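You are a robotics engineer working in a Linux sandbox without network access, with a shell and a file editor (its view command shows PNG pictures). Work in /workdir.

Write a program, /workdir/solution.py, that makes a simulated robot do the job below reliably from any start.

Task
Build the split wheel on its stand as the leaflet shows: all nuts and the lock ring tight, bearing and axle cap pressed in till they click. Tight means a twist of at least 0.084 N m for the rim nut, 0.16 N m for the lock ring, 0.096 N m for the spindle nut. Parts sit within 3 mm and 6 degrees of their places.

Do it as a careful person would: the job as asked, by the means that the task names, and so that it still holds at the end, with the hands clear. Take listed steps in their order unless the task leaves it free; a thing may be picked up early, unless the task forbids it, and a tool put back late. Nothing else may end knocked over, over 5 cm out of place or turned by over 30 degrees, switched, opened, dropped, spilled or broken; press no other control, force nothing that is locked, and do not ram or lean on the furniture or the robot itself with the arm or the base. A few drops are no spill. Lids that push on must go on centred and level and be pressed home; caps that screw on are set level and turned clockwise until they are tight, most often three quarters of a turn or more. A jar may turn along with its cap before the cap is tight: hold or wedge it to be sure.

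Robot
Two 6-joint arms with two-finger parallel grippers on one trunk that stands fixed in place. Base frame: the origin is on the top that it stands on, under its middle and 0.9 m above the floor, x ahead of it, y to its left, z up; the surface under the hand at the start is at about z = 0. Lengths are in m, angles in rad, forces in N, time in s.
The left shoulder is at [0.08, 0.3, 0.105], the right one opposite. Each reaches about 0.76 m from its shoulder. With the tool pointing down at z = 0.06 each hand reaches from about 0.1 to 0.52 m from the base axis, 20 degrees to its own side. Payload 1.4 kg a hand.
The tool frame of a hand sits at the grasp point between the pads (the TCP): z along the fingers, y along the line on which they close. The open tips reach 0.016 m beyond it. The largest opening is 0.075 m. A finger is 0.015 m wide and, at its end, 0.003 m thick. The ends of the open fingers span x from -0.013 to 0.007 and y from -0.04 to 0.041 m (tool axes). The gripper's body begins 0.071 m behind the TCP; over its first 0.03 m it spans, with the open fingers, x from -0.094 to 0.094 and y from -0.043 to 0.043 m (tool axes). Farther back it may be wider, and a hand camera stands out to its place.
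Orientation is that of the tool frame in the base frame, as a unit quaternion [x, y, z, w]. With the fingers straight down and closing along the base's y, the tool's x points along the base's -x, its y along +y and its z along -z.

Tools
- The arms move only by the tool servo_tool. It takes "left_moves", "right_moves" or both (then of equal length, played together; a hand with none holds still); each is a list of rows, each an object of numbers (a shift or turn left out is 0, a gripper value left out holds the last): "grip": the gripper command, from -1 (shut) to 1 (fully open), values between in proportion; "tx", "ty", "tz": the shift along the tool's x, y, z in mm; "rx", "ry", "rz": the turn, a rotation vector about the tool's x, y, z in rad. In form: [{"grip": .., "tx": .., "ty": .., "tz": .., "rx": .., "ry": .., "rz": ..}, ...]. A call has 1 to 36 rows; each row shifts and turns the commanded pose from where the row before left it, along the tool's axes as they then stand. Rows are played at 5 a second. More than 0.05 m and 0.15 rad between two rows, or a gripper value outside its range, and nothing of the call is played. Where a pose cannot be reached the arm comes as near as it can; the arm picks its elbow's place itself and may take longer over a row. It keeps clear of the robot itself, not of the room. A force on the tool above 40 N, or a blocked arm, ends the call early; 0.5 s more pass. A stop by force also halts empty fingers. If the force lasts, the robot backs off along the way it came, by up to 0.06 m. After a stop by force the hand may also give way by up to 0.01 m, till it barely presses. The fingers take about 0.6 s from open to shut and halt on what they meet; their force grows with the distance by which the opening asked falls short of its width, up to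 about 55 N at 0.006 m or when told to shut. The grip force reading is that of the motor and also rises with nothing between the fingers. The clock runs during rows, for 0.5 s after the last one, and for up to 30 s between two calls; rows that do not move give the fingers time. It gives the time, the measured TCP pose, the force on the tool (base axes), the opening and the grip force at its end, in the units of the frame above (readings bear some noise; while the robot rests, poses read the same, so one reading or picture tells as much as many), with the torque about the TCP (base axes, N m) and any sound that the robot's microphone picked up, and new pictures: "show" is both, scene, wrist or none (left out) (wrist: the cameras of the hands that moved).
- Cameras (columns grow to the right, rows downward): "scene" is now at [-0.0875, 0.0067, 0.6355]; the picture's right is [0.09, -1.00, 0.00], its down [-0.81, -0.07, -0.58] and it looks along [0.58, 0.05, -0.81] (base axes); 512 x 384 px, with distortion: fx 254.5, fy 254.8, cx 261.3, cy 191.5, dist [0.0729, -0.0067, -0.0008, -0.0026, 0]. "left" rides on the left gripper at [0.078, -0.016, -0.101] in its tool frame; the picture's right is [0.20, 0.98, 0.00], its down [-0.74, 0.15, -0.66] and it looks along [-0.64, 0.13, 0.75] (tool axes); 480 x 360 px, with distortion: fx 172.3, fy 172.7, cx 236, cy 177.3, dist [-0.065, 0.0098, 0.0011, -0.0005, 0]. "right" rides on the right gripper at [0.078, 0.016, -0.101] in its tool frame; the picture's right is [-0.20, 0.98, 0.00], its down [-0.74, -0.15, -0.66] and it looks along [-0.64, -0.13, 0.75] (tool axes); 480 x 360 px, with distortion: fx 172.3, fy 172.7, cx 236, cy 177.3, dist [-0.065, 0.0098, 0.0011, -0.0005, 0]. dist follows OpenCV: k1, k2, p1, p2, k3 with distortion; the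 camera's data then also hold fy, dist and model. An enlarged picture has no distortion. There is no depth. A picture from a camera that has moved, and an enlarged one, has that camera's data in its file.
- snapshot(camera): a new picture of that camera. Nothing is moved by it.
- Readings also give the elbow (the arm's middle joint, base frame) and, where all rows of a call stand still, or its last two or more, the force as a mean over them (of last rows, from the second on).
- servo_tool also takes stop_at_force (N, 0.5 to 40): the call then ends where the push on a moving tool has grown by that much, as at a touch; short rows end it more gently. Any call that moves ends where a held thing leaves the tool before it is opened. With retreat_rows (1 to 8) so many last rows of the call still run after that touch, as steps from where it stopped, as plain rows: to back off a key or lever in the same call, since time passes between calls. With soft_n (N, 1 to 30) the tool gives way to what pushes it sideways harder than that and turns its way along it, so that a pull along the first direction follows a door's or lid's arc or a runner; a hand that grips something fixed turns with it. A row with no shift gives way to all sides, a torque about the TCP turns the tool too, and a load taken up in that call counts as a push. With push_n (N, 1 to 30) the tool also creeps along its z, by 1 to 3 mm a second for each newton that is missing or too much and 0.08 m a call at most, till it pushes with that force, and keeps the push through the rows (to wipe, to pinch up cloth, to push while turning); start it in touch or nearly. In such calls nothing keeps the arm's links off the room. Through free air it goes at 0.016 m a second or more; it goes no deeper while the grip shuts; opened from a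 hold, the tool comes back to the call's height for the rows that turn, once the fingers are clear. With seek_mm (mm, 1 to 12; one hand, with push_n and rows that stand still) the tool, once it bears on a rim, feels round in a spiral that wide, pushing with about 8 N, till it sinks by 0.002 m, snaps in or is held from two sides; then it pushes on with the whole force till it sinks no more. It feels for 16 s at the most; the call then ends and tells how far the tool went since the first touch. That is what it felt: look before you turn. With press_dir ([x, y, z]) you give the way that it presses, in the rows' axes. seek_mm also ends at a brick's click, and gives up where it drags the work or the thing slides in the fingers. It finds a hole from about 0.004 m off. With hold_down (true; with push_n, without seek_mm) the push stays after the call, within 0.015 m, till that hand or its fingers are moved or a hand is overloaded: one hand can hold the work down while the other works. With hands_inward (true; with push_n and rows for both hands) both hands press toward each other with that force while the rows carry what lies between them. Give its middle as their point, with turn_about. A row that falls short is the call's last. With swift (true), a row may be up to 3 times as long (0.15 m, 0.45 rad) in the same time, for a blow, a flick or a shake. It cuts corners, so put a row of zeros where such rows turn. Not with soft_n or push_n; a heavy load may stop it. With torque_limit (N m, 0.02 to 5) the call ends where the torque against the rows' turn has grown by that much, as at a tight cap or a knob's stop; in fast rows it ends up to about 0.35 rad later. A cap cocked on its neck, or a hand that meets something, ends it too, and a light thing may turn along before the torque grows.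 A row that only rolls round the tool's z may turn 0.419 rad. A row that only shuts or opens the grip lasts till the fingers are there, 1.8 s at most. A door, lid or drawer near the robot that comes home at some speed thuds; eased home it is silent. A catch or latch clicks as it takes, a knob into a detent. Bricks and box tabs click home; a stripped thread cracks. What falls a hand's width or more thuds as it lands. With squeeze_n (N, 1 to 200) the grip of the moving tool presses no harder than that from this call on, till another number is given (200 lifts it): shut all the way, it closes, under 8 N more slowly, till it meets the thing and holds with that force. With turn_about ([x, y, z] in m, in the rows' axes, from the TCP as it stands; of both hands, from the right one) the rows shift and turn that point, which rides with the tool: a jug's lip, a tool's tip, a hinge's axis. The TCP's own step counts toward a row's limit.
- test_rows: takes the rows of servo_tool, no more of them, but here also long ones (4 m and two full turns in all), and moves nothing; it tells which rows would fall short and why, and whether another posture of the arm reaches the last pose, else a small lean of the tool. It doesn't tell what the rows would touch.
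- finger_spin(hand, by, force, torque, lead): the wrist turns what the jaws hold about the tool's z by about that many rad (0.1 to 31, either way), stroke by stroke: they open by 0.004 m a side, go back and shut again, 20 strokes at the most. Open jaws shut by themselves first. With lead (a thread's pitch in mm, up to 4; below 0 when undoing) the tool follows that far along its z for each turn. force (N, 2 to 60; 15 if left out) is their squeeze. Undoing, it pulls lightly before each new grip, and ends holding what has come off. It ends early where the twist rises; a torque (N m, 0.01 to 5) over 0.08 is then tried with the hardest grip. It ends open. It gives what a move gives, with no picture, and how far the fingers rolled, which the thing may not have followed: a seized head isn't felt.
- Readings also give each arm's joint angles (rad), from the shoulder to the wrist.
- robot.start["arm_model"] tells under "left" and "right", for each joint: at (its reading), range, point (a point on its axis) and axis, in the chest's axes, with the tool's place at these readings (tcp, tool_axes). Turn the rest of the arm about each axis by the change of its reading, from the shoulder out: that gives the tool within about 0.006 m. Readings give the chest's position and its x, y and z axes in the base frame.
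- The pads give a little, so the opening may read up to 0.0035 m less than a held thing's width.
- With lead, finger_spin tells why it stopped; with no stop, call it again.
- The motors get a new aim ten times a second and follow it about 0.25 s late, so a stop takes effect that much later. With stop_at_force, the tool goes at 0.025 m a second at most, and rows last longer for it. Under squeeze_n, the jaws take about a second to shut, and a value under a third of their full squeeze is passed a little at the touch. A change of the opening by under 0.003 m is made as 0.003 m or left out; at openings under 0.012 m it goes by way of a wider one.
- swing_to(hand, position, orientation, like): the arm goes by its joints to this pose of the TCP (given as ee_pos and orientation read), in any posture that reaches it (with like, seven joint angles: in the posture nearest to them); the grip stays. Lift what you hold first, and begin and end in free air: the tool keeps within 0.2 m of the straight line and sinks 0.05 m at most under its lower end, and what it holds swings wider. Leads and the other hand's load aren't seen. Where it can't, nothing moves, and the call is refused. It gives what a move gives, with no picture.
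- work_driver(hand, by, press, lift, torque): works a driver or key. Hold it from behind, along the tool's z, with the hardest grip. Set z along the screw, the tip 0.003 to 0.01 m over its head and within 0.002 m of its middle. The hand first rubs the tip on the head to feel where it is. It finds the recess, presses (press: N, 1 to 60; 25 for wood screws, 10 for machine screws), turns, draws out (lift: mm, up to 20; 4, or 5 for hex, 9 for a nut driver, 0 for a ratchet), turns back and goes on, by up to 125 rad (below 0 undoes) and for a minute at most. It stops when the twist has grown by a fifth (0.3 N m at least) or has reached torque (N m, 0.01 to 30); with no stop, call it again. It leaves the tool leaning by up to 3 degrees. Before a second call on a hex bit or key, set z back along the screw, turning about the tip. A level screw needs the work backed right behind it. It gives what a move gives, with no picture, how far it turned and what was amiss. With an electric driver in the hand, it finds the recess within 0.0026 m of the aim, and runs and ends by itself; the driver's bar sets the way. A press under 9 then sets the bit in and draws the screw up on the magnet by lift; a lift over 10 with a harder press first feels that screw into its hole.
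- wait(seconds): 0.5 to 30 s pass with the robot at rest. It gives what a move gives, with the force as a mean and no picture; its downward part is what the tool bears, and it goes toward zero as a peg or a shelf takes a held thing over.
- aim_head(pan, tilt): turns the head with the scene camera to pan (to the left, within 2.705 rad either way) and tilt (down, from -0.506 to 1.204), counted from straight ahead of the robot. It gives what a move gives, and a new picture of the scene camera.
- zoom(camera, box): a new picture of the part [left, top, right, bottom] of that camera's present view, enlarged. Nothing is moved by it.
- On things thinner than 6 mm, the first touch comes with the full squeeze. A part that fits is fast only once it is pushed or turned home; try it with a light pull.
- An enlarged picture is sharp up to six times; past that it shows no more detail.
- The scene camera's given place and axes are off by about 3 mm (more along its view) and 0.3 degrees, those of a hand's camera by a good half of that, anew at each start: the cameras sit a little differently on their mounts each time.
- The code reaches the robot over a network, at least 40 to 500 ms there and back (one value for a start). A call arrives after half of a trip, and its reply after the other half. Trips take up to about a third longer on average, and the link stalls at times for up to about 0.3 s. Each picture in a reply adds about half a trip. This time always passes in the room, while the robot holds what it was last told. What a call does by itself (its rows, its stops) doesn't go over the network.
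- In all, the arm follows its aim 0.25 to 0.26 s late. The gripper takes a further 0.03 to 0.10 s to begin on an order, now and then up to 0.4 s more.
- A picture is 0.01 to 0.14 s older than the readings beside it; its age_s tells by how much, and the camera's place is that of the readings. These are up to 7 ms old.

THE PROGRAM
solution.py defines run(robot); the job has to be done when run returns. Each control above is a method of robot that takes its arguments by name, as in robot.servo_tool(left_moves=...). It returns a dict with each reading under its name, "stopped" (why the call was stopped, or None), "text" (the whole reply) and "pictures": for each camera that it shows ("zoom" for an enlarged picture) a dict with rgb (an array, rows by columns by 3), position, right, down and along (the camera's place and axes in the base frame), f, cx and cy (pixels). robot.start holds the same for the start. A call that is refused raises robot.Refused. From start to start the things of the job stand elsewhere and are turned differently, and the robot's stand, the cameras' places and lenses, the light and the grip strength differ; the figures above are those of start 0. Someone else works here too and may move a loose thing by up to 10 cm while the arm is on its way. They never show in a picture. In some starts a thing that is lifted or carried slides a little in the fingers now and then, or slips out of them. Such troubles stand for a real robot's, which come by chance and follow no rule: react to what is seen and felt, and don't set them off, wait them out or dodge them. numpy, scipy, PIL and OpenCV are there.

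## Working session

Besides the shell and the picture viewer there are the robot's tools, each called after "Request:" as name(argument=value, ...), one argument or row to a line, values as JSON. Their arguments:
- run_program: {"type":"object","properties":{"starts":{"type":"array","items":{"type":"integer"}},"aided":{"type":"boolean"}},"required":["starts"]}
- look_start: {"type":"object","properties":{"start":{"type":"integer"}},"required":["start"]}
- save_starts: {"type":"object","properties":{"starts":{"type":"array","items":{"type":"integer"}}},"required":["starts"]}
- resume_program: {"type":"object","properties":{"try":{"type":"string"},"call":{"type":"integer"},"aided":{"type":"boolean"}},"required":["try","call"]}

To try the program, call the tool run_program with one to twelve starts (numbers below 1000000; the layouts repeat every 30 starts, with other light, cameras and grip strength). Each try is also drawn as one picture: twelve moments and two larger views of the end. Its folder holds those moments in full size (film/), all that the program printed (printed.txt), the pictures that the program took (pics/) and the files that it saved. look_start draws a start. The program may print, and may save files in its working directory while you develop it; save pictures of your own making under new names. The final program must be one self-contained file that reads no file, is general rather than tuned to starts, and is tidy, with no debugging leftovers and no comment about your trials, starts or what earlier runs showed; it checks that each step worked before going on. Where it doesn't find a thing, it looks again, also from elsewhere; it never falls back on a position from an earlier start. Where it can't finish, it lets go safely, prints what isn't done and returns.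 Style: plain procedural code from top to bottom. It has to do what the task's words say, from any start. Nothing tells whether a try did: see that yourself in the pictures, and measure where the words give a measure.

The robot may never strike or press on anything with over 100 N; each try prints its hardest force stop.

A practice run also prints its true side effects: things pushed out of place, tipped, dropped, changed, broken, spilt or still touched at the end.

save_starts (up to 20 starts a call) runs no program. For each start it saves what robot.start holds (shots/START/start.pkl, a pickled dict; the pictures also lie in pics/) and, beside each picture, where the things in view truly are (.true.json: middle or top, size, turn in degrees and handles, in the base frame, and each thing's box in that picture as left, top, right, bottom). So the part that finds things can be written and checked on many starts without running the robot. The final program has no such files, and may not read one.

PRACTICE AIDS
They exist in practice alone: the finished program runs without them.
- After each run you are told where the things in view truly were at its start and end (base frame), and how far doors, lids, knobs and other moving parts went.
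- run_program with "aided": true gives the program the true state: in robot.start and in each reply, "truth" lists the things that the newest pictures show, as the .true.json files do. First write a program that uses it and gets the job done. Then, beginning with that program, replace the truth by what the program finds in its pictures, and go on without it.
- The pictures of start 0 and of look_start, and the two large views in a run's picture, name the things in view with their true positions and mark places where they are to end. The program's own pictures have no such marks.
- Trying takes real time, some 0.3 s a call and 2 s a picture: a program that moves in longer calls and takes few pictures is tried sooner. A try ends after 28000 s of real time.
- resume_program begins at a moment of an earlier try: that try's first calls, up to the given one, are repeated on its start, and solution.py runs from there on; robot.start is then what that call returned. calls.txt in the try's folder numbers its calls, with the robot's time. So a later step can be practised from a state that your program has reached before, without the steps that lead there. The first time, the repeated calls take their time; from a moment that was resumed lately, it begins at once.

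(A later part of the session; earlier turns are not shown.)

View /workdir/runs/002_start0/film.png

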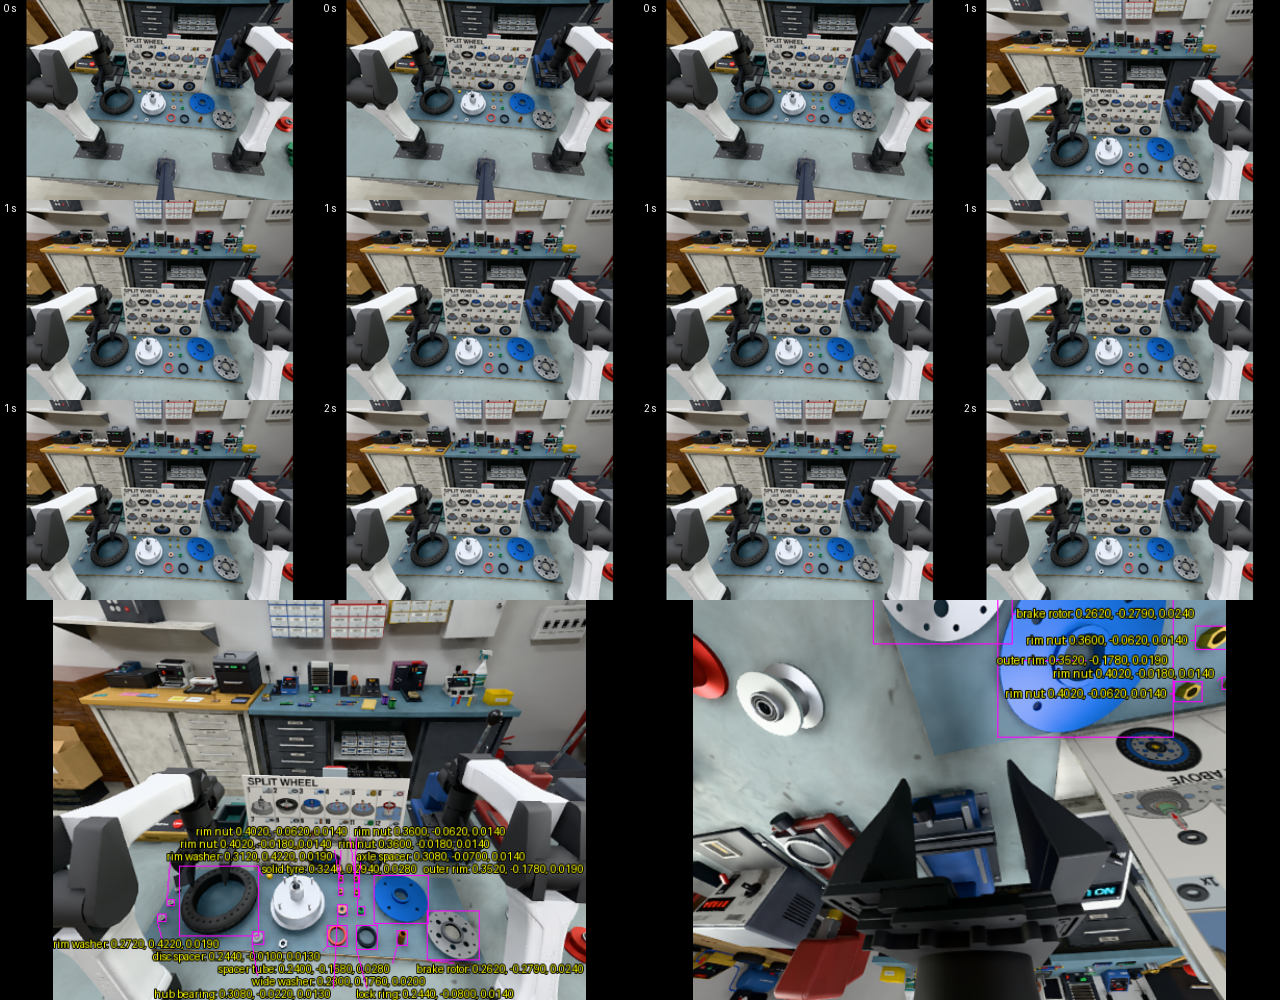

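View /workdir/runs/002_start0/pics/002_zoom.png

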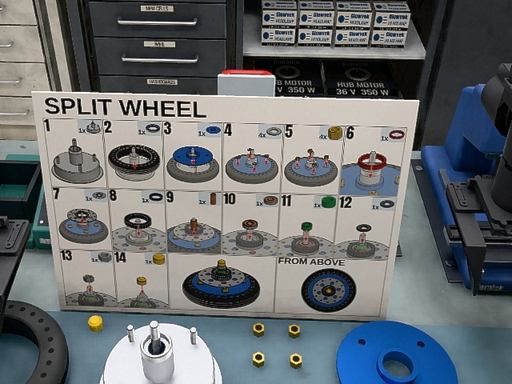

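View /workdir/runs/002_start0/pics/003_zoom.png

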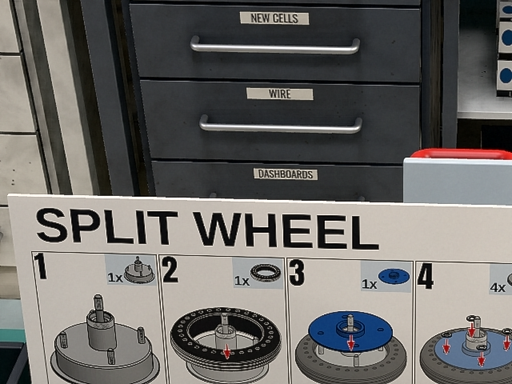

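View /workdir/runs/002_start0/pics/004_zoom.png

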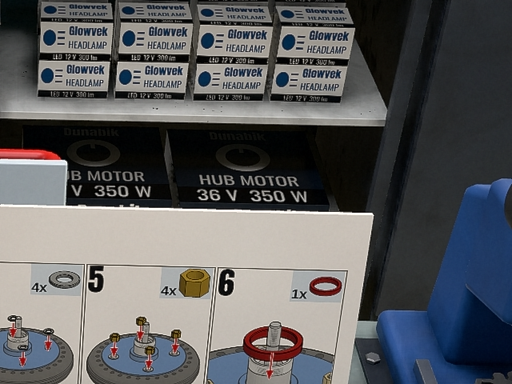

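View /workdir/runs/002_start0/pics/005_zoom.png

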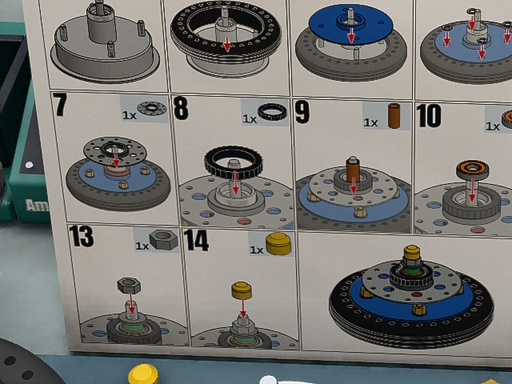

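View /workdir/runs/002_start0/pics/006_zoom.png

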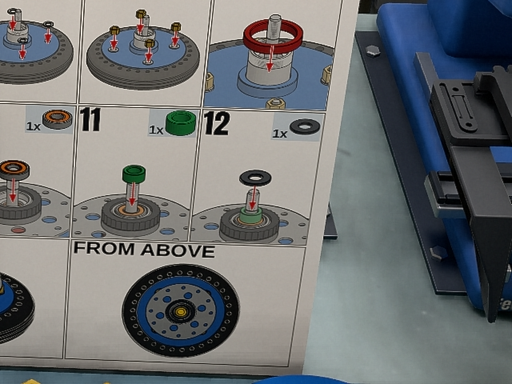

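```bash
cd /workdir; python3 - <<'E'
import json,pickle,collections
import numpy as np
from PIL import Image
allp=collections.defaultdict(list)
for s in range(20):
    seen={}
    for c in ['scene','left','right']:
        for t in json.load(open(f'shots/{s}/pics/000_{c}.true.json'))['things']:
            seen[(t['name'],tuple(t['centre']),t['yaw'],tuple(t['size']),tuple(t['foot_top_z']))]=t
    for k in seen: allp[k].append(s)
    d=pickle.load(open(f'shots/{s}/start.pkl','rb'))
    print(s,d['left_ee_pos'],d['right_ee_pos'],d['head pan, tilt'],d['chest position'],d['pictures']['scene']['position'],d['pictures']['scene']['f'],d['pictures']['left']['f'])
for k in sorted(allp): print(k,allp[k])
ims=[pickle.load(open(f'shots/{s}/start.pkl','rb'))['pictures']['scene']['rgb'] for s in range(12)]
Image.fromarray(np.vstack([np.hstack(ims[i*3:i*3+3]) for i in range(4)])).save('/tmp/m.png')
E
```

```text
0 [0.3061, 0.2969, 0.1226] [0.3976, -0.2969, 0.1201] [0.091, 0.948] [0.0002, -0.0, 0.105] [-0.0875  0.0067  0.6355] 254.5 172.3
1 [0.3078, 0.2969, 0.1167] [0.3988, -0.2969, 0.1204] [0.07, 0.974] [0.0001, -0.0, 0.1051] [-0.0889  0.0049  0.6336] 219.5 172.3
2 [0.305, 0.2972, 0.1382] [0.3983, -0.297, 0.1202] [0.075, 1.023] [-0.0002, 0.0001, 0.105] [-0.0919  0.0051  0.6302] 217.9 172.3
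3 [0.3063, 0.2968, 0.1227] [0.3978, -0.2968, 0.1211] [0.199, 1.059] [-0.0, -0.0, 0.105] [-0.0954  0.013   0.6278] 213.0 172.3
4 [0.3041, 0.2973, 0.1433] [0.3982, -0.2967, 0.1197] [0.077, 1.005] [-0.0001, 0.0001, 0.1049] [-0.0908  0.0053  0.6314] 194.9 172.3
5 [0.3055, 0.2974, 0.1269] [0.3995, -0.2974, 0.1267] [0.026, 0.991] [-0.0001, -0.0, 0.105] [-0.0898  0.0018  0.6324] 206.7 172.3
6 [0.3064, 0.2972, 0.1204] [0.3976, -0.2968, 0.1208] [0.045, 0.979] [-0.0, -0.0, 0.1049] [-0.0891  0.0031  0.6332] 206.9 172.3
7 [0.3052, 0.2973, 0.1315] [0.3985, -0.2968, 0.1194] [0.106, 0.977] [-0.0, -0.0, 0.105] [-0.0893  0.0076  0.6333] 235.1 172.3
8 [0.3068, 0.2972, 0.1169] [0.3987, -0.2967, 0.1196] [0.049, 0.995] [-0.0001, 0.0001, 0.1049] [-0.0901  0.0034  0.6321] 207.9 172.3
9 [0.3045, 0.2972, 0.1466] [0.3974, -0.297, 0.1207] [0.04, 0.995] [0.0001, 0.0001, 0.1051] [-0.0901  0.0028  0.6321] 193.5 172.3
10 [0.306, 0.2973, 0.1245] [0.3981, -0.2972, 0.1257] [0.056, 0.993] [0.0, 0.0, 0.105] [-0.0901  0.0039  0.6322] 185.2 172.3
11 [0.3072, 0.2971, 0.1179] [0.3973, -0.2974, 0.1214] [0.082, 1.0] [0.0001, 0.0001, 0.105] [-0.0906  0.0058  0.6318] 240.7 172.3
12 [0.306, 0.2971, 0.1267] [0.3988, -0.297, 0.1186] [0.037, 0.995] [-0.0, 0.0001, 0.1051] [-0.09    0.0026  0.6321] 200.6 172.3
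13 [0.3058, 0.2973, 0.1272] [0.398, -0.2964, 0.1208] [0.141, 0.993] [-0.0, 0.0001, 0.105] [-0.0906  0.0099  0.6323] 196.0 172.3
14 [0.3052, 0.2973, 0.1289] [0.3978, -0.2968, 0.1203] [0.056, 0.998] [0.0001, 0.0, 0.1049] [-0.0903  0.0038  0.6319] 199.0 172.3
15 [0.307, 0.2973, 0.1157] [0.3986, -0.2969, 0.1208] [0.045, 0.988] [0.0, 0.0002, 0.105] [-0.0897  0.0032  0.6327] 206.4 172.3
16 [0.3082, 0.2974, 0.1167] [0.3982, -0.2971, 0.1204] [0.035, 0.988] [-0.0001, 0.0, 0.105] [-0.0896  0.0025  0.6326] 207.2 172.3
17 [0.3055, 0.2977, 0.1269] [0.3982, -0.2967, 0.1194] [0.061, 0.979] [0.0, -0.0, 0.105] [-0.0892  0.0043  0.6332] 198.5 172.3
18 [0.306, 0.2967, 0.1269] [0.398, -0.2967, 0.1202] [0.18, 0.824] [-0.0, 0.0, 0.105] [-0.0818  0.0142  0.6449] 216.7 172.3
19 [0.3063, 0.2967, 0.1229] [0.3976, -0.2966, 0.1198] [-0.003, 1.044] [-0.0, -0.0, 0.1049] [-9.310e-02 -2.000e-04  6.288e-01] 244.1 172.3
('axle spacer', (0.308, -0.07, 0.014), -90.0, (0.018, 0.018, 0.01), (0.009, 0.019)) [0, 1, 2, 3, 4, 5, 6, 7, 8, 9, 11, 12, 13, 14, 15, 16, 17, 18, 19]
('brake rotor', (0.262, -0.279, 0.024), -90.0, (0.11, 0.11, 0.009), (0.019, 0.028)) [0, 1, 2, 3, 4, 5, 6, 7, 8, 9, 10, 11, 12, 13, 14, 15, 16, 17, 18, 19]
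('disc spacer', (0.244, -0.01, 0.013), -90.0, (0.045, 0.045, 0.008), (0.009, 0.017)) [0, 1, 2, 3, 4, 5, 6, 7, 8, 9, 10, 11, 12, 13, 14, 15, 16, 17, 18, 19]
('hub bearing', (0.308, -0.022, 0.013), -90.0, (0.026, 0.026, 0.008), (0.009, 0.017)) [0, 1, 2, 3, 4, 5, 8, 10, 11, 12, 13, 14, 16, 18, 19]
('lock ring', (0.244, -0.08, 0.014), -90.0, (0.048, 0.048, 0.009), (0.009, 0.018)) [0, 1, 2, 3, 4, 5, 6, 7, 8, 9, 10, 11, 12, 13, 14, 15, 16, 17, 18, 19]
('outer rim', (0.352, -0.178, 0.019), -90.0, (0.138, 0.138, 0.019), (0.009, 0.028)) [0, 1, 2, 3, 4, 5, 6, 7, 8, 9, 10, 11, 12, 13, 14, 15, 16, 17, 18, 19]
('rim nut', (0.36, -0.062, 0.014), -90.0, (0.013, 0.015, 0.01), (0.009, 0.019)) [0, 1, 2, 3, 4, 5, 6, 7, 8, 9, 10, 11, 12, 13, 14, 15, 16, 17, 18, 19]
('rim nut', (0.36, -0.018, 0.014), -90.0, (0.013, 0.015, 0.01), (0.009, 0.019)) [0, 1, 6, 7, 9, 10, 11, 15, 17, 18, 19]
('rim nut', (0.402, -0.062, 0.014), -90.0, (0.013, 0.015, 0.01), (0.009, 0.019)) [0, 1, 2, 3, 4, 5, 6, 7, 8, 9, 10, 11, 12, 13, 14, 15, 16, 17, 18, 19]
('rim nut', (0.402, -0.018, 0.014), -90.0, (0.013, 0.015, 0.01), (0.009, 0.019)) [0, 1, 2, 3, 4, 5, 6, 7, 8, 9, 10, 11, 12, 13, 14, 15, 16, 17, 18, 19]
('rim washer', (0.272, 0.422, 0.019), -90.0, (0.017, 0.017, 0.002), (0.018, 0.02)) [0, 1, 2, 3, 4, 5, 6, 7, 8, 9, 10, 11, 12, 13, 14, 15, 16, 17, 18, 19]
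('rim washer', (0.312, 0.422, 0.019), -90.0, (0.017, 0.017, 0.002), (0.018, 0.02)) [0, 1, 2, 3, 4, 5, 6, 7, 8, 9, 10, 11, 12, 13, 14, 15, 16, 17, 18, 19]
('rim washer', (0.352, 0.422, 0.019), -90.0, (0.017, 0.017, 0.002), (0.018, 0.02)) [0, 1, 2, 3, 4, 5, 6, 7, 8, 9, 10, 11, 12, 13, 14, 15, 16, 17, 18, 19]
('rim washer', (0.392, 0.422, 0.019), -90.0, (0.017, 0.017, 0.002), (0.018, 0.02)) [2, 4, 6, 7, 9, 10, 14, 15, 17]
('solid tyre', (0.324, 0.294, 0.028), -90.0, (0.184, 0.184, 0.037), (0.009, 0.046)) [0, 1, 2, 3, 4, 5, 6, 7, 8, 9, 10, 11, 12, 13, 14, 15, 16, 17, 18, 19]
('spacer tube', (0.24, -0.158, 0.028), -90.0, (0.016, 0.016, 0.038), (0.009, 0.047)) [0, 1, 2, 3, 4, 5, 6, 7, 8, 9, 10, 11, 12, 13, 14, 15, 16, 17, 18, 19]
('spindle nut', (0.219, 0.114, 0.014), -90.0, (0.017, 0.02, 0.009), (0.009, 0.018)) [3, 5, 8, 12, 13, 16]
('wide washer', (0.23, 0.176, 0.02), -90.0, (0.025, 0.025, 0.003), (0.018, 0.021)) [0, 1, 2, 3, 4, 5, 6, 7, 8, 9, 10, 11, 12, 13, 14, 15, 16, 17, 18, 19]
```

View /tmp/m.png

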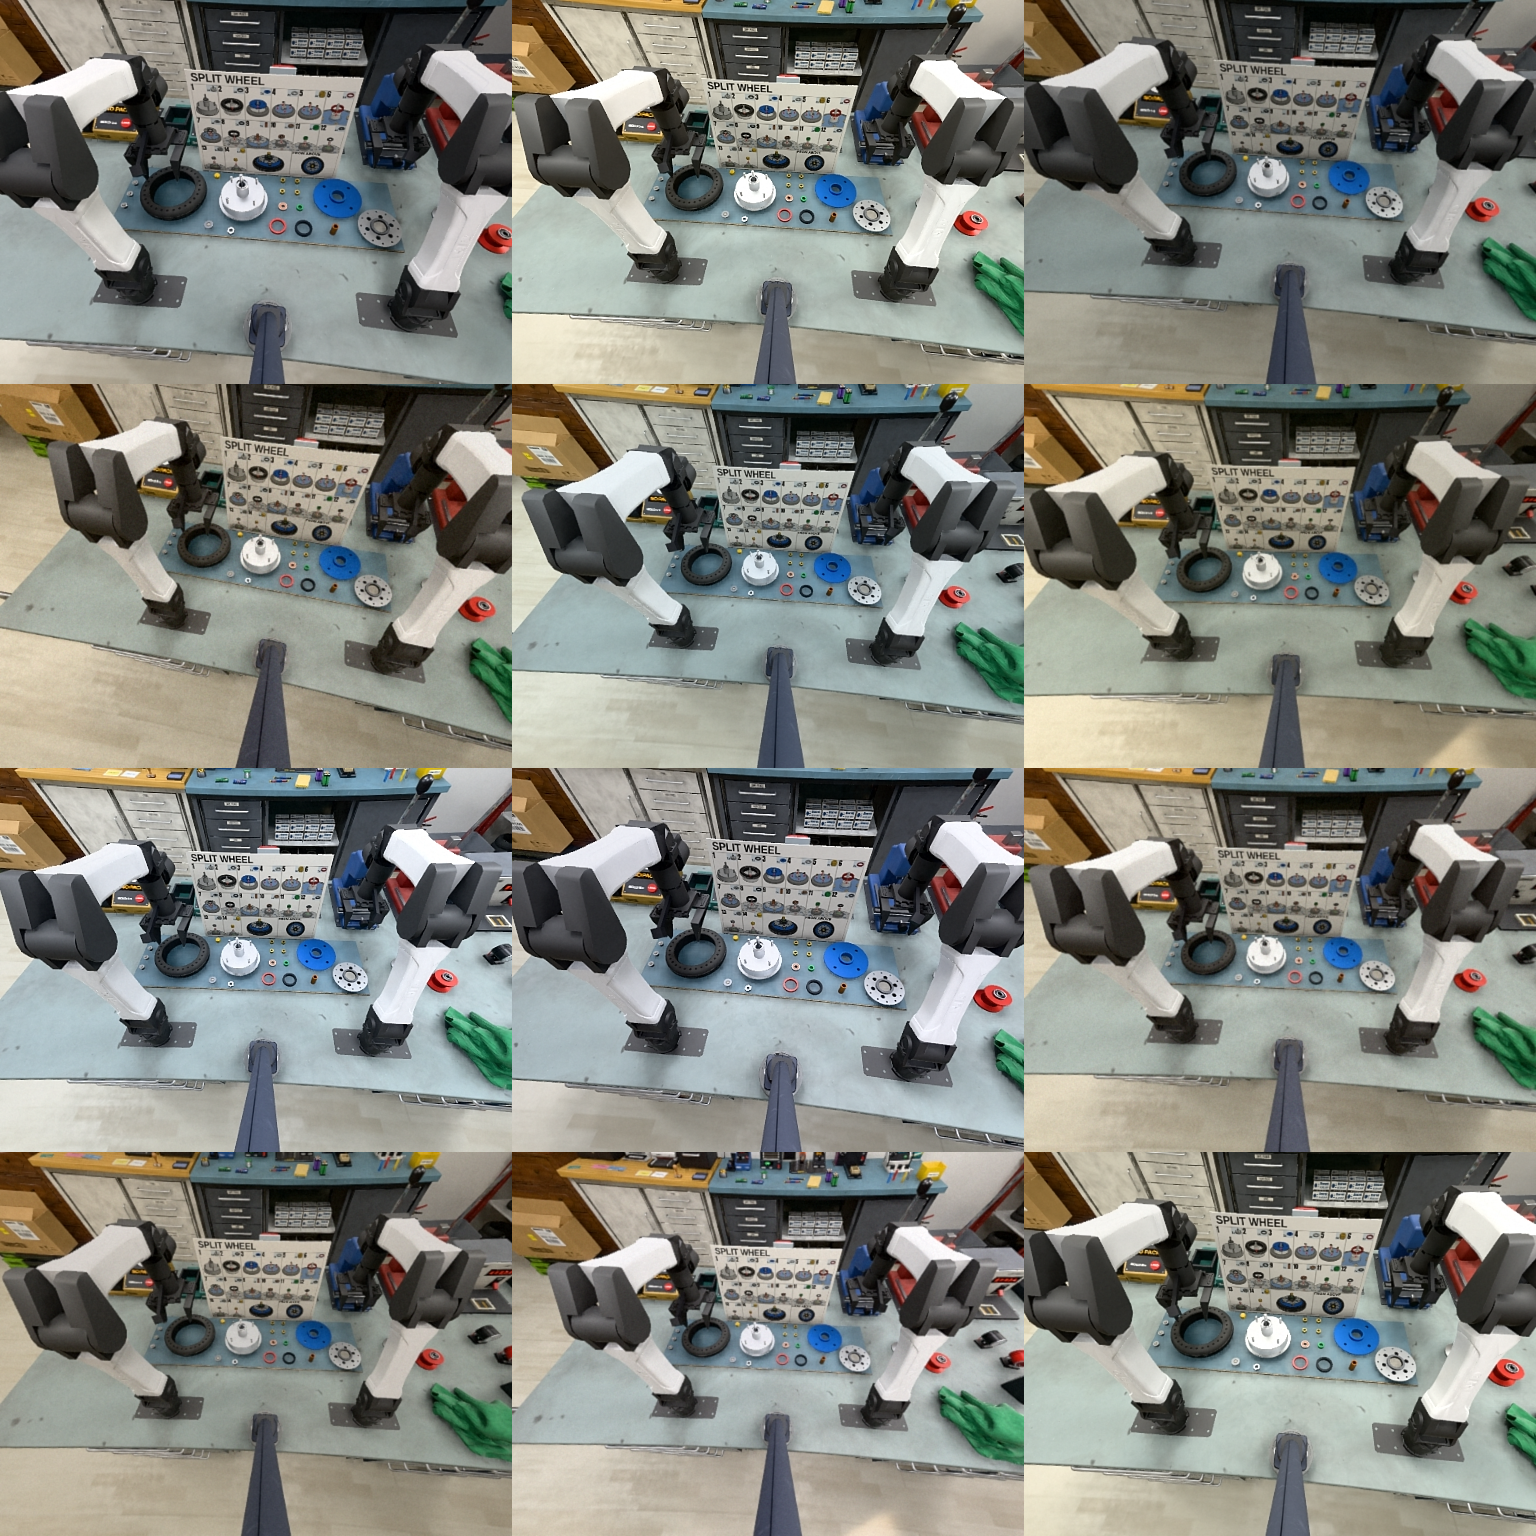

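```bash
cd /workdir; cat > solution.py <<'E'
import numpy as np
from PIL import Image
def proj(p,P):
    d=np.array(P)-p['position']
    x,y=d@p['right']/(d@p['along']),d@p['down']/(d@p['along'])
    k=p['dist']; r2=x*x+y*y; s=1+k[0]*r2+k[1]*r2*r2
    return p['cx']+p['f']*(x*s+2*k[2]*x*y+k[3]*(r2+2*x*x)),p['cy']+p['fy']*(y*s+k[2]*(r2+2*y*y)+2*k[3]*x*y)
def run(robot):
    r=robot.servo_tool(left_moves=[{'tz':-30}]*3,right_moves=[{'tz':-30}]*3)
    r=robot.aim_head(pan=0.1,tilt=1.0)
    p=r['pictures']['scene']
    print(r['truth'])
    for P in [(0.33,0.11,0.04),(0.324,0.294,0.03),(0.33,0.42,0.02),(0.22,0.14,0.02),(0.27,-0.04,0.01),(0.38,-0.04,0.01),(0.352,-0.178,0.02),(0.25,-0.24,0.02),(0.42,0.2,0.02)]:
        u,v=proj(p,P)
        r=robot.zoom(camera='scene',box=[int(u-42),int(v-32),int(u+43),int(v+32)])
E
```

```text
(no output)
```

Request:
run_program(
  starts=[0],
  aided=true,
)

```text
start 0: the program ran to its end; ended at 3 s after 11 calls; force stops 0; side effects: none; picture: runs/003_start0/film.png
truly, at the start (base frame, m): solid tyre middle [0.324, 0.294, 0.028], turned -90.0 degrees; outer rim middle [0.352, -0.178, 0.019], turned -90.0 degrees; rim washer middle [0.272, 0.422, 0.019], turned -90.0 degrees; rim washer middle [0.312, 0.422, 0.019], turned -90.0 degrees; rim washer middle [0.352, 0.422, 0.019], turned -90.0 degrees; disc spacer middle [0.244, -0.01, 0.013], turned -90.0 degrees; brake rotor middle [0.262, -0.279, 0.024], turned -90.0 degrees; spacer tube middle [0.24, -0.158, 0.028], turned -90.0 degrees; axle spacer middle [0.308, -0.07, 0.014], turned -90.0 degrees; wide washer middle [0.23, 0.176, 0.02], turned -90.0 degrees; rim nut middle [0.36, -0.018, 0.014], turned -90.0 degrees; rim nut middle [0.36,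 -0.062, 0.014], turned -90.0 degrees; rim nut middle [0.402, -0.018, 0.014], turned -90.0 degrees; rim nut middle [0.402, -0.062, 0.014], turned -90.0 degrees; lock ring middle [0.244, -0.08, 0.014], turned -90.0 degrees; hub bearing middle [0.308, -0.022, 0.013], turned -90.0 degrees
truly, at the end (base frame, m): solid tyre middle [0.324, 0.294, 0.028], turned -90.0 degrees; outer rim middle [0.352, -0.178, 0.019], turned -90.0 degrees; rim washer middle [0.272, 0.422, 0.019], turned -90.0 degrees; rim washer middle [0.312, 0.422, 0.019], turned -90.0 degrees; rim washer middle [0.352, 0.422, 0.019], turned -90.0 degrees; disc spacer middle [0.244, -0.01, 0.013], turned -90.0 degrees; brake rotor middle [0.262, -0.279, 0.024], turned -90.0 degrees; spacer tube middle [0.24, -0.158, 0.028], turned -90.0 degrees; axle spacer middle [0.308, -0.07, 0.014], turned -90.0 degrees; wide washer middle [0.23, 0.176, 0.02], turned -90.0 degrees; rim nut middle [0.36, -0.018, 0.014], turned -90.0 degrees; rim nut middle [0.36, -0.062, 0.014], turned -90.0 degrees; rim nut middle [0.402, -0.018, 0.014], turned -90.0 degrees; rim nut middle [0.402, -0.062, 0.014], turned -90.0 degrees; lock ring middle [0.244, -0.08, 0.014], turned -90.0 degrees; hub bearing middle [0.308, -0.022, 0.013], turned -90.0 degrees
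[{'name': 'solid tyre', 'centre': [0.324, 0.294, 0.028], 'size': [0.184, 0.184, 0.037], 'yaw': -90.0, 'tilt': 0, 'foot_top_z': [0.009, 0.046]}, {'name': 'outer rim', 'centre': [0.352, -0.178, 0.019], 'size': [0.138, 0.138, 0.019], 'yaw': -90.0, 'tilt': 0, 'foot_top_z': [0.009, 0.028]}, {'name': 'rim washer', 'centre': [0.272, 0.422, 0.019], 'size': [0.017, 0.017, 0.002], 'yaw': -90.0, 'tilt': 0, 'foot_top_z': [0.018, 0.02]}, {'name': 'rim washer', 'centre': [0.312, 0.422, 0.019], 'size': [0.017, 0.017, 0.002], 'yaw': -90.0, 'tilt': 0, 'foot_top_z': [0.018, 0.02]}, {'name': 'rim washer', 'centre': [0.352, 0.422, 0.019], 'size': [0.017, 0.017, 0.002], 'yaw': -90.0, 'tilt': 0, 'foot_top_z': [0.018, 0.02]}, {'name': 'disc spacer', 'centre': [0.244, -0.01, 0.013], 'size': [0.045, 0.045, 0.008], 'yaw': -90.0, 'tilt': 0, 'foot_top_z': [0.009, 0.017]}, {'name': 'brake rotor', 'centre': [0.262, -0.279, 0.024], 'size': [0.11, 0.11, 0.009], 'yaw': -90.0, 'tilt': 0, 'foot_top_z': [0.019, 0.028]}, {'name': 'spacer tube', 'centre': [0.24, -0.158, 0.028], 'size': [0.016, 0.016, 0.038], 'yaw': -90.0, 'tilt': 0, 'foot_top_z': [0.009, 0.047]}, {'name': 'axle spacer', 'centre': [0.308, -0.07, 0.014], 'size': [0.018, 0.018, 0.01], 'yaw': -90.0, 'tilt': 0, 'foot_top_z': [0.009, 0.019]}, {'name': 'wide washer', 'centre': [0.23, 0.176, 0.02], 'size': [0.025, 0.025, 0.003], 'yaw': -90.0, 'tilt': 0, 'foot_top_z': [0.018, 0.021]}, {'name': 'rim nut', 'centre': [0.36, -0.018, 0.014], 'size': [0.013, 0.015, 0.01], 'yaw': -90.0, 'tilt': 0, 'foot_top_z': [0.009, 0.019]}, {'name': 'rim nut', 'centre': [0.36, -0.062, 0.014], 'size': [0.013, 0.015, 0.01], 'yaw': -90.0, 'tilt': 0, 'foot_top_z': [0.009, 0.019]}, {'name': 'rim nut', 'centre': [0.402, -0.018, 0.014], 'size': [0.013, 0.015, 0.01], 'yaw': -90.0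, 'tilt': 0, 'foot_top_z': [0.009, 0.019]}, {'name': 'rim nut', 'centre': [0.402, -0.062, 0.014], 'size': [0.013, 0.015, 0.01], 'yaw': -90.0, 'tilt': 0, 'foot_top_z': [0.009, 0.019]}, {'name': 'lock ring', 'centre': [0.244, -0.08, 0.014], 'size': [0.048, 0.048, 0.009], 'yaw': -90.0, 'tilt': 0, 'foot_top_z': [0.009, 0.018]}, {'name': 'hub bearing', 'centre': [0.308, -0.022, 0.013], 'size': [0.026, 0.026, 0.008], 'yaw': -90.0, 'tilt': 0, 'foot_top_z': [0.009, 0.017]}]
```

```bash
cd /workdir; cat > mont.py <<'E'
import sys
from PIL import Image, ImageDraw
import os
def mont(files,cols,out='/tmp/m.png',scale=1.0):
    ims=[Image.open(f).convert('RGB') for f in files]
    w=int(max(i.width for i in ims)*scale);h=int(max(i.height for i in ims)*scale)
    rows=(len(ims)+cols-1)//cols
    M=Image.new('RGB',(w*cols,h*rows))
    for k,(f,i) in enumerate(zip(files,ims)):
        if scale!=1: i=i.resize((int(i.width*scale),int(i.height*scale)),Image.LANCZOS)
        ImageDraw.Draw(i).text((2,2),os.path.basename(f)[:-4],fill=(255,255,0))
        M.paste(i,((k%cols)*w,(k//cols)*h))
    M.save(out)
if __name__=='__main__':
    mont(sys.argv[3:],int(sys.argv[1]),scale=float(sys.argv[2]))
E
d=$(ls -d runs/* | tail -1); python3 mont.py 3 1 $d/pics/*zoom.png; cat $d/printed.txt | cut -c1-300
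```

```text
[{'name': 'solid tyre', 'centre': [0.324, 0.294, 0.028], 'size': [0.184, 0.184, 0.037], 'yaw': -90.0, 'tilt': 0, 'foot_top_z': [0.009, 0.046]}, {'name': 'outer rim', 'centre': [0.352, -0.178, 0.019], 'size': [0.138, 0.138, 0.019], 'yaw': -90.0, 'tilt': 0, 'foot_top_z': [0.009, 0.028]}, {'name': 'rim
```

View /tmp/m.png

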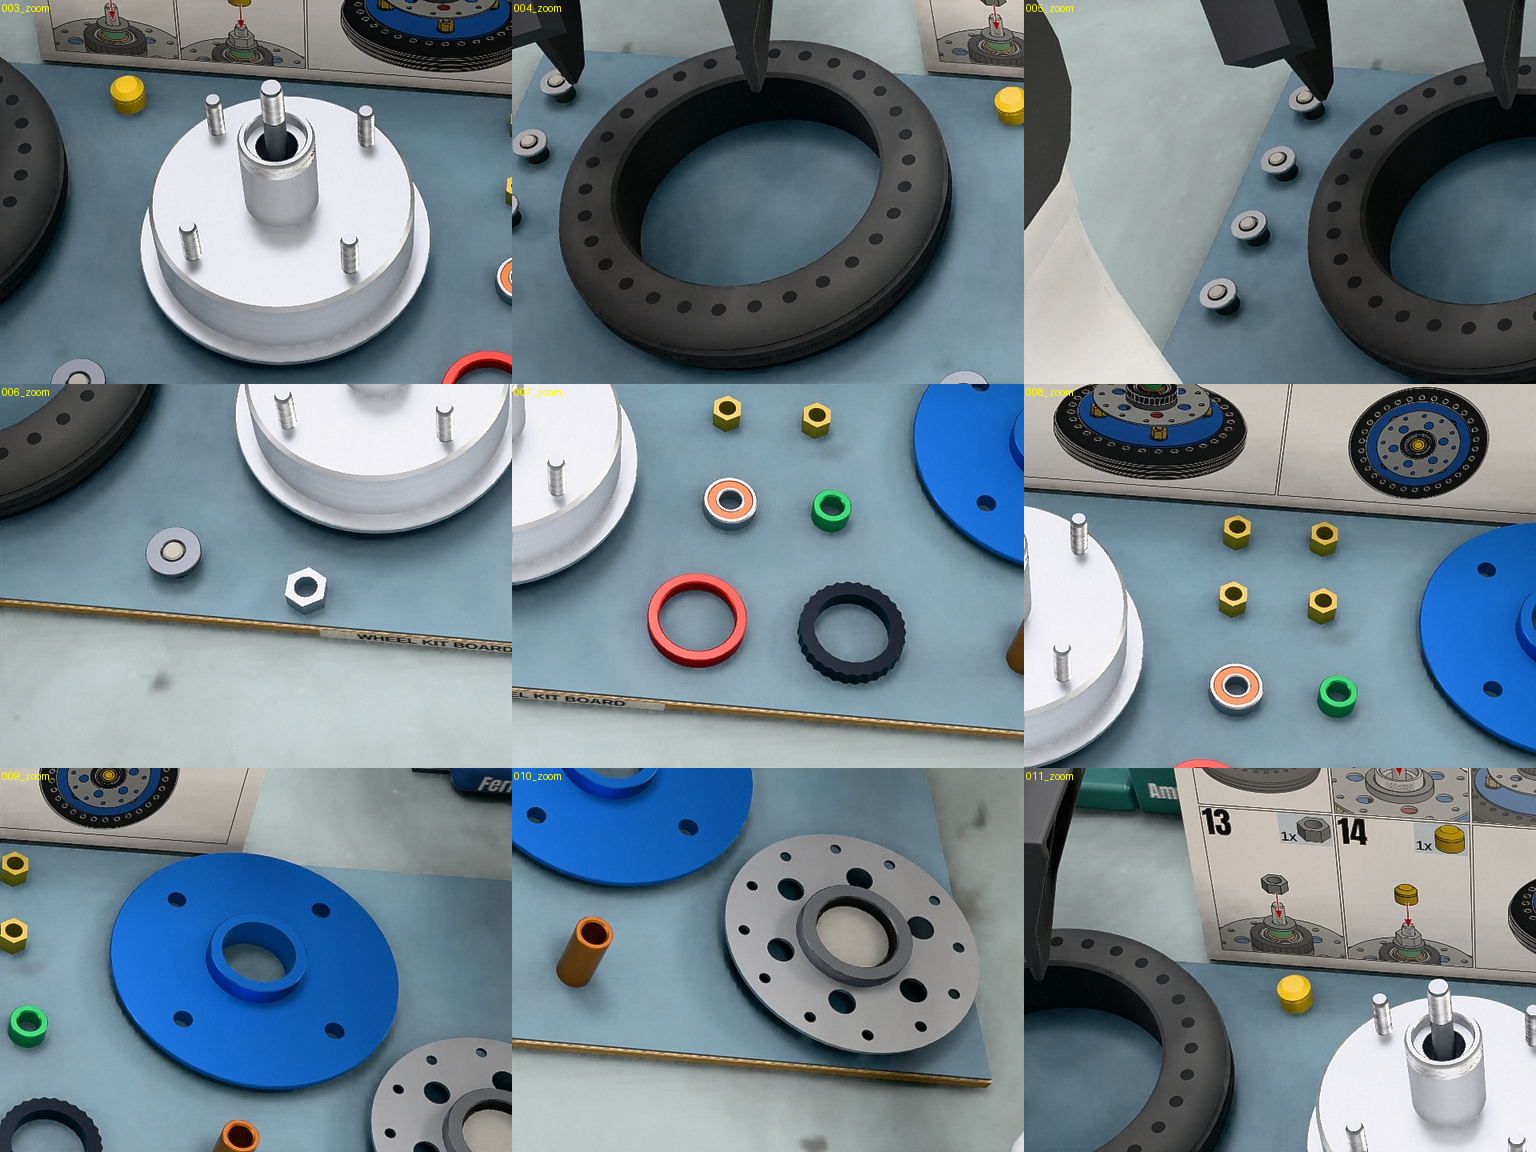

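```bash
cd /workdir; cat > kin.py <<'E'
import numpy as np, pickle
from scipy.spatial.transform import Rotation as Rot
from scipy.optimize import least_squares
def fk(m,q,chest=np.array([0,0,0.105])):
    R=np.eye(3);t=np.zeros(3)
    for a,p,d in zip(m['axis'],m['point'],np.array(q)-m['at']):
        a=np.array(a,float);p=np.array(p)
        if not a.any(): continue
        Ri=Rot.from_rotvec(a/np.linalg.norm(a)*d).as_matrix()
        t=t+R@(p-Ri@p);R=R@Ri
    return R@np.array(m['tcp'])+t+chest, R@np.array(m['tool_axes']).T
def ik(m,p,R,q0=None):
    idx=[0,1,3,4,5,6]
    lo=np.array(m['range'])[idx,0];hi=np.array(m['range'])[idx,1]
    def f(x):
        q=np.zeros(7);q[idx]=x
        pp,RR=fk(m,q)
        return np.r_[pp-p,0.2*Rot.from_matrix(RR@R.T).as_rotvec()]
    x0=np.array(m['at'] if q0 is None else q0)[idx]
    s=least_squares(f,np.clip(x0,lo+1e-3,hi-1e-3),bounds=(lo,hi))
    q=np.zeros(7);q[idx]=s.x
    return q,s.fun
def down(yaw):
    return Rot.from_euler('z',yaw).as_matrix()@np.diag([-1.,1,-1])
E
python3 - <<'E'
from kin import *
np.set_printoptions(precision=3,suppress=True,linewidth=150)
d=pickle.load(open('shots/0/start.pkl','rb'))
m=d['arm_model']['left']
for z in [0.015,0.03,0.05,0.07,0.09,0.11,0.13,0.15,0.18,0.2]:
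  out=[]
  for yaw in [0,1.57]:
    for r in np.arange(0.3,0.6,0.005):
        q,e=ik(m,np.array([0.06+r,0.3,z]),down(yaw))
        if np.abs(e).max()>3e-4: break
    out.append((round(r,3),q))
  print(z,*out[0],out[1][0])
E
```

```text
0.015 0.47 [ 0.     1.192  0.     0.409  1.536  1.571 -0.   ] 0.515
0.03 0.465 [ 0.     1.134  0.     0.463  1.536  1.571 -0.   ] 0.505
0.05 0.455 [ 0.     1.05   0.     0.546  1.536  1.571 -0.   ] 0.495
0.07 0.44 [ 0.     0.955  0.     0.646  1.536  1.571 -0.   ] 0.485
0.09 0.425 [ 0.     0.861  0.     0.739  1.536  1.571 -0.   ] 0.465
0.11 0.405 [ 0.     0.754  0.     0.847  1.536  1.571 -0.   ] 0.445
0.13 0.38 [ 0.     0.633  0.     0.97   1.536  1.571 -0.   ] 0.425
0.15 0.35 [ 0.     0.496  0.     1.104  1.536  1.571 -0.   ] 0.39
0.18 0.3 [ 0.     0.272  0.     1.307  1.536  1.571 -0.   ] 0.3
0.2 0.3 [ 0.     0.233  0.     1.299  1.536  1.571 -0.   ] 0.3
```

```bash
cd /workdir; cat > solution.py <<'E'
import numpy as np, pickle
from scipy.spatial.transform import Rotation as Rot
def down(yaw):
    return Rot.from_euler('z',yaw).as_matrix()@np.diag([-1.,1,-1])
LOG=[]
def run(robot):
    def rec(tag,r):
        LOG.append((tag,r))
        print(tag,r['time'],r['left_ee_pos'],r['left_orientation'],r['left_wrist_force'],r['left_joint angles'],r['left_grip_width'],r['stopped'])
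        return r
    r=rec('s',robot.start)
    r=rec('up',robot.servo_tool(left_moves=[{'tz':-10}]*3))
    print(r['text'])
    for p,yaw in [((0.32,0.11,0.15),-0.6),((0.32,0.11,0.14),0.6),((0.32,0.11,0.14),-1.8),((0.26,0.10,0.14),-0.6),((0.30,-0.04,0.07),-0.9)]:
        r=rec('swing',robot.swing_to(hand='left',position=list(p),orientation=list(Rot.from_matrix(down(yaw)).as_quat())))
        r=rec('snap',robot.snapshot(camera='left'))
        r=rec('zoom',robot.zoom(camera='left',box=[140,50,340,200]))
        r=rec('zoom',robot.zoom(camera='scene',box=[150,80,350,230]))
    print(r['text'])
    pickle.dump(LOG,open('log.pkl','wb'))
E
```

```text
(no output)
```

Request:
run_program(
  starts=[0],
)

```text
start 0: the program crashed; ended at 3 s after 3 calls; force stops 0; side effects: none; picture: runs/004_start0/film.png
truly, at the start (base frame, m): solid tyre middle [0.324, 0.294, 0.028], turned -90.0 degrees; outer rim middle [0.352, -0.178, 0.019], turned -90.0 degrees; rim washer middle [0.272, 0.422, 0.019], turned -90.0 degrees; rim washer middle [0.312, 0.422, 0.019], turned -90.0 degrees; rim washer middle [0.352, 0.422, 0.019], turned -90.0 degrees; disc spacer middle [0.244, -0.01, 0.013], turned -90.0 degrees; brake rotor middle [0.262, -0.279, 0.024], turned -90.0 degrees; spacer tube middle [0.24, -0.158, 0.028], turned -90.0 degrees; axle spacer middle [0.308, -0.07, 0.014], turned -90.0 degrees; wide washer middle [0.23, 0.176, 0.02], turned -90.0 degrees; rim nut middle [0.36, -0.018, 0.014], turned -90.0 degrees; rim nut middle [0.36, -0.062, 0.014], turned -90.0 degrees; rim nut middle [0.402, -0.018, 0.014], turned -90.0 degrees; rim nut middle [0.402, -0.062, 0.014], turned -90.0 degrees; lock ring middle [0.244, -0.08, 0.014],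 turned -90.0 degrees; hub bearing middle [0.308, -0.022, 0.013], turned -90.0 degrees
truly, at the end (base frame, m): solid tyre middle [0.324, 0.294, 0.028], turned -90.0 degrees; outer rim middle [0.352, -0.178, 0.019], turned -90.0 degrees; rim washer middle [0.352, 0.422, 0.019], turned -90.0 degrees; rim washer middle [0.392, 0.422, 0.019], turned -90.0 degrees; disc spacer middle [0.244, -0.01, 0.013], turned -90.0 degrees; brake rotor middle [0.262, -0.279, 0.024], turned -90.0 degrees; spacer tube middle [0.24, -0.158, 0.028], turned -90.0 degrees; axle spacer middle [0.308, -0.07, 0.014], turned -90.0 degrees; wide washer middle [0.23, 0.176, 0.02], turned -90.0 degrees; rim nut middle [0.36, -0.018, 0.014], turned -90.0 degrees; rim nut middle [0.36, -0.062, 0.014], turned -90.0 degrees; rim nut middle [0.402, -0.018, 0.014], turned -90.0 degrees; rim nut middle [0.402, -0.062, 0.014], turned -90.0 degrees; lock ring middle [0.244, -0.08, 0.014], turned -90.0 degrees; hub bearing middle [0.308, -0.022, 0.013], turned -90.0 degrees; spindle nut middle [0.219, 0.114, 0.014], turned -90.0 degrees
s 0.0 [0.3061, 0.2969, 0.1226] [0.001, 1.0, -0.003, -0.007] [0.4, 0.6, 0.7] [0.007, 0.082, 0.0, 1.752, 1.323, 1.566, 0.005] 0.0749 None
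up 1.2 [0.3063, 0.2973, 0.1526] [0.001, 1.0, -0.003, -0.007] [-0.1, 1.1, 0.7] [0.007, 0.086, 0.0, 1.63, 1.44, 1.566, 0.005] 0.0749 None
time: 1.2
left_ee_pos: [0.3063, 0.2973, 0.1526]
left_orientation: [0.001, 1.0, -0.003, -0.007]
left_wrist_force: [-0.1, 1.1, 0.7]
left_torque: [-0.02, -0.02, 0.01]
left_grip_width: 0.0749
left_gripper_force: 0.2
left_joint angles: [0.007, 0.086, 0.0, 1.63, 1.44, 1.566, 0.005]
left_elbow: [0.102, 0.3, 0.3682]
right_ee_pos: [0.3976, -0.2969, 0.1201]
right_orientation: [-0.001, 1.0, 0.003, -0.016]
right_wrist_force: [-0.3, -0.5, -0.3]
right_torque: [0.03, 0.01, -0.01]
right_grip_width: 0.0749
right_gripper_force: 0.0
right_joint angles: [0.007, 0.461, 0.0, 1.281, 1.431, 1.566, 0.003]
right_elbow: [0.1969, -0.2988, 0.3419]
left joints allow a turn about the tool's z of: [2.094, -2.094]
chest position: [0.0002, -0.0, 0.105]
chest axes: [[1.0, 0.0, 0.0], [0.0, 1.0, 0.0], [0.0, 0.0, 1.0]]
head pan, tilt: [0.091, 0.948]
swing 2.4 [0.3228, 0.1151, 0.1532] [0.294, 0.956, 0.01, 0.005] [-1.4, 2.2, 0.1] [0.621, 0.37, 0.0, 1.272, 1.496, 1.592, 0.023] 0.0749 None
Traceback (most recent call last):
  File "solution.py", line 16, in run
    r=rec('snap',robot.snapshot(camera='left'))
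  File "solution.py", line 9, in rec
    print(tag,r['time'],r['left_ee_pos'],r['left_orientation'],r['left_wrist_force'],r['left_joint angles'],r['left_grip_width'],r['stopped'])
              ~^^^^^^^^
KeyError: 'time'
```

```bash
cd /workdir; d=$(ls -d runs/* | tail -1); ls $d; python3 mont.py 3 1 $(ls $d/pics/*.png | tail -n +4 | head -12); cat $d/printed.txt | cut -c1-300 | grep -v -e ^zoom -e ^snap
```

```text
calls.txt
film
film.png
pics
printed.txt
solution.py
s 0.0 [0.3061, 0.2969, 0.1226] [0.001, 1.0, -0.003, -0.007] [0.4, 0.6, 0.7] [0.007, 0.082, 0.0, 1.752, 1.323, 1.566, 0.005] 0.0749 None
up 1.2 [0.3063, 0.2973, 0.1526] [0.001, 1.0, -0.003, -0.007] [-0.1, 1.1, 0.7] [0.007, 0.086, 0.0, 1.63, 1.44, 1.566, 0.005] 0.0749 None
time: 1.2
left_ee_pos: [0.3063, 0.2973, 0.1526]
left_orientation: [0.001, 1.0, -0.003, -0.007]
left_wrist_force: [-0.1, 1.1, 0.7]
left_torque: [-0.02, -0.02, 0.01]
left_grip_width: 0.0749
left_gripper_force: 0.2
left_joint angles: [0.007, 0.086, 0.0, 1.63, 1.44, 1.566, 0.005]
left_elbow: [0.102, 0.3, 0.3682]
right_ee_pos: [0.3976, -0.2969, 0.1201]
right_orientation: [-0.001, 1.0, 0.003, -0.016]
right_wrist_force: [-0.3, -0.5, -0.3]
right_torque: [0.03, 0.01, -0.01]
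right_grip_width: 0.0749
right_gripper_force: 0.0
right_joint angles: [0.007, 0.461, 0.0, 1.281, 1.431, 1.566, 0.003]
right_elbow: [0.1969, -0.2988, 0.3419]
left joints allow a turn about the tool's z of: [2.094, -2.094]
chest position: [0.0002, -0.0, 0.105]
chest axes: [[1.0, 0.0, 0.0], [0.0, 1.0, 0.0], [0.0, 0.0, 1.0]]
head pan, tilt: [0.091, 0.948]
swing 2.4 [0.3228, 0.1151, 0.1532] [0.294, 0.956, 0.01, 0.005] [-1.4, 2.2, 0.1] [0.621, 0.37, 0.0, 1.272, 1.496, 1.592, 0.023] 0.0749 None
Traceback (most recent call last):
  File "solution.py", line 16, in run
    r=rec('snap',robot.snapshot(camera='left'))
  File "solution.py", line 9, in rec
    print(tag,r['time'],r['left_ee_pos'],r['left_orientation'],r['left_wrist_force'],r['left_joint angles'],r['left_grip_width'],r['stopped'])
              ~^^^^^^^^
KeyError: 'time'
```

View /tmp/m.png

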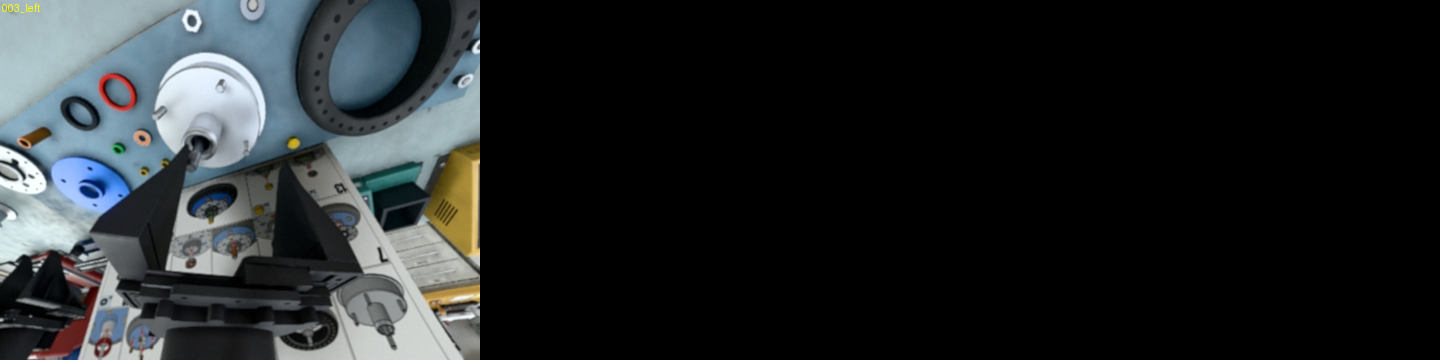

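```bash
cd /workdir; sed -i "s/^        print(tag,r\['time'\]/        if 'time' in r: print(tag,r['time']/" solution.py; sed -i "/print(r\['text'\])/d" solution.py
```

```text
(no output)
```

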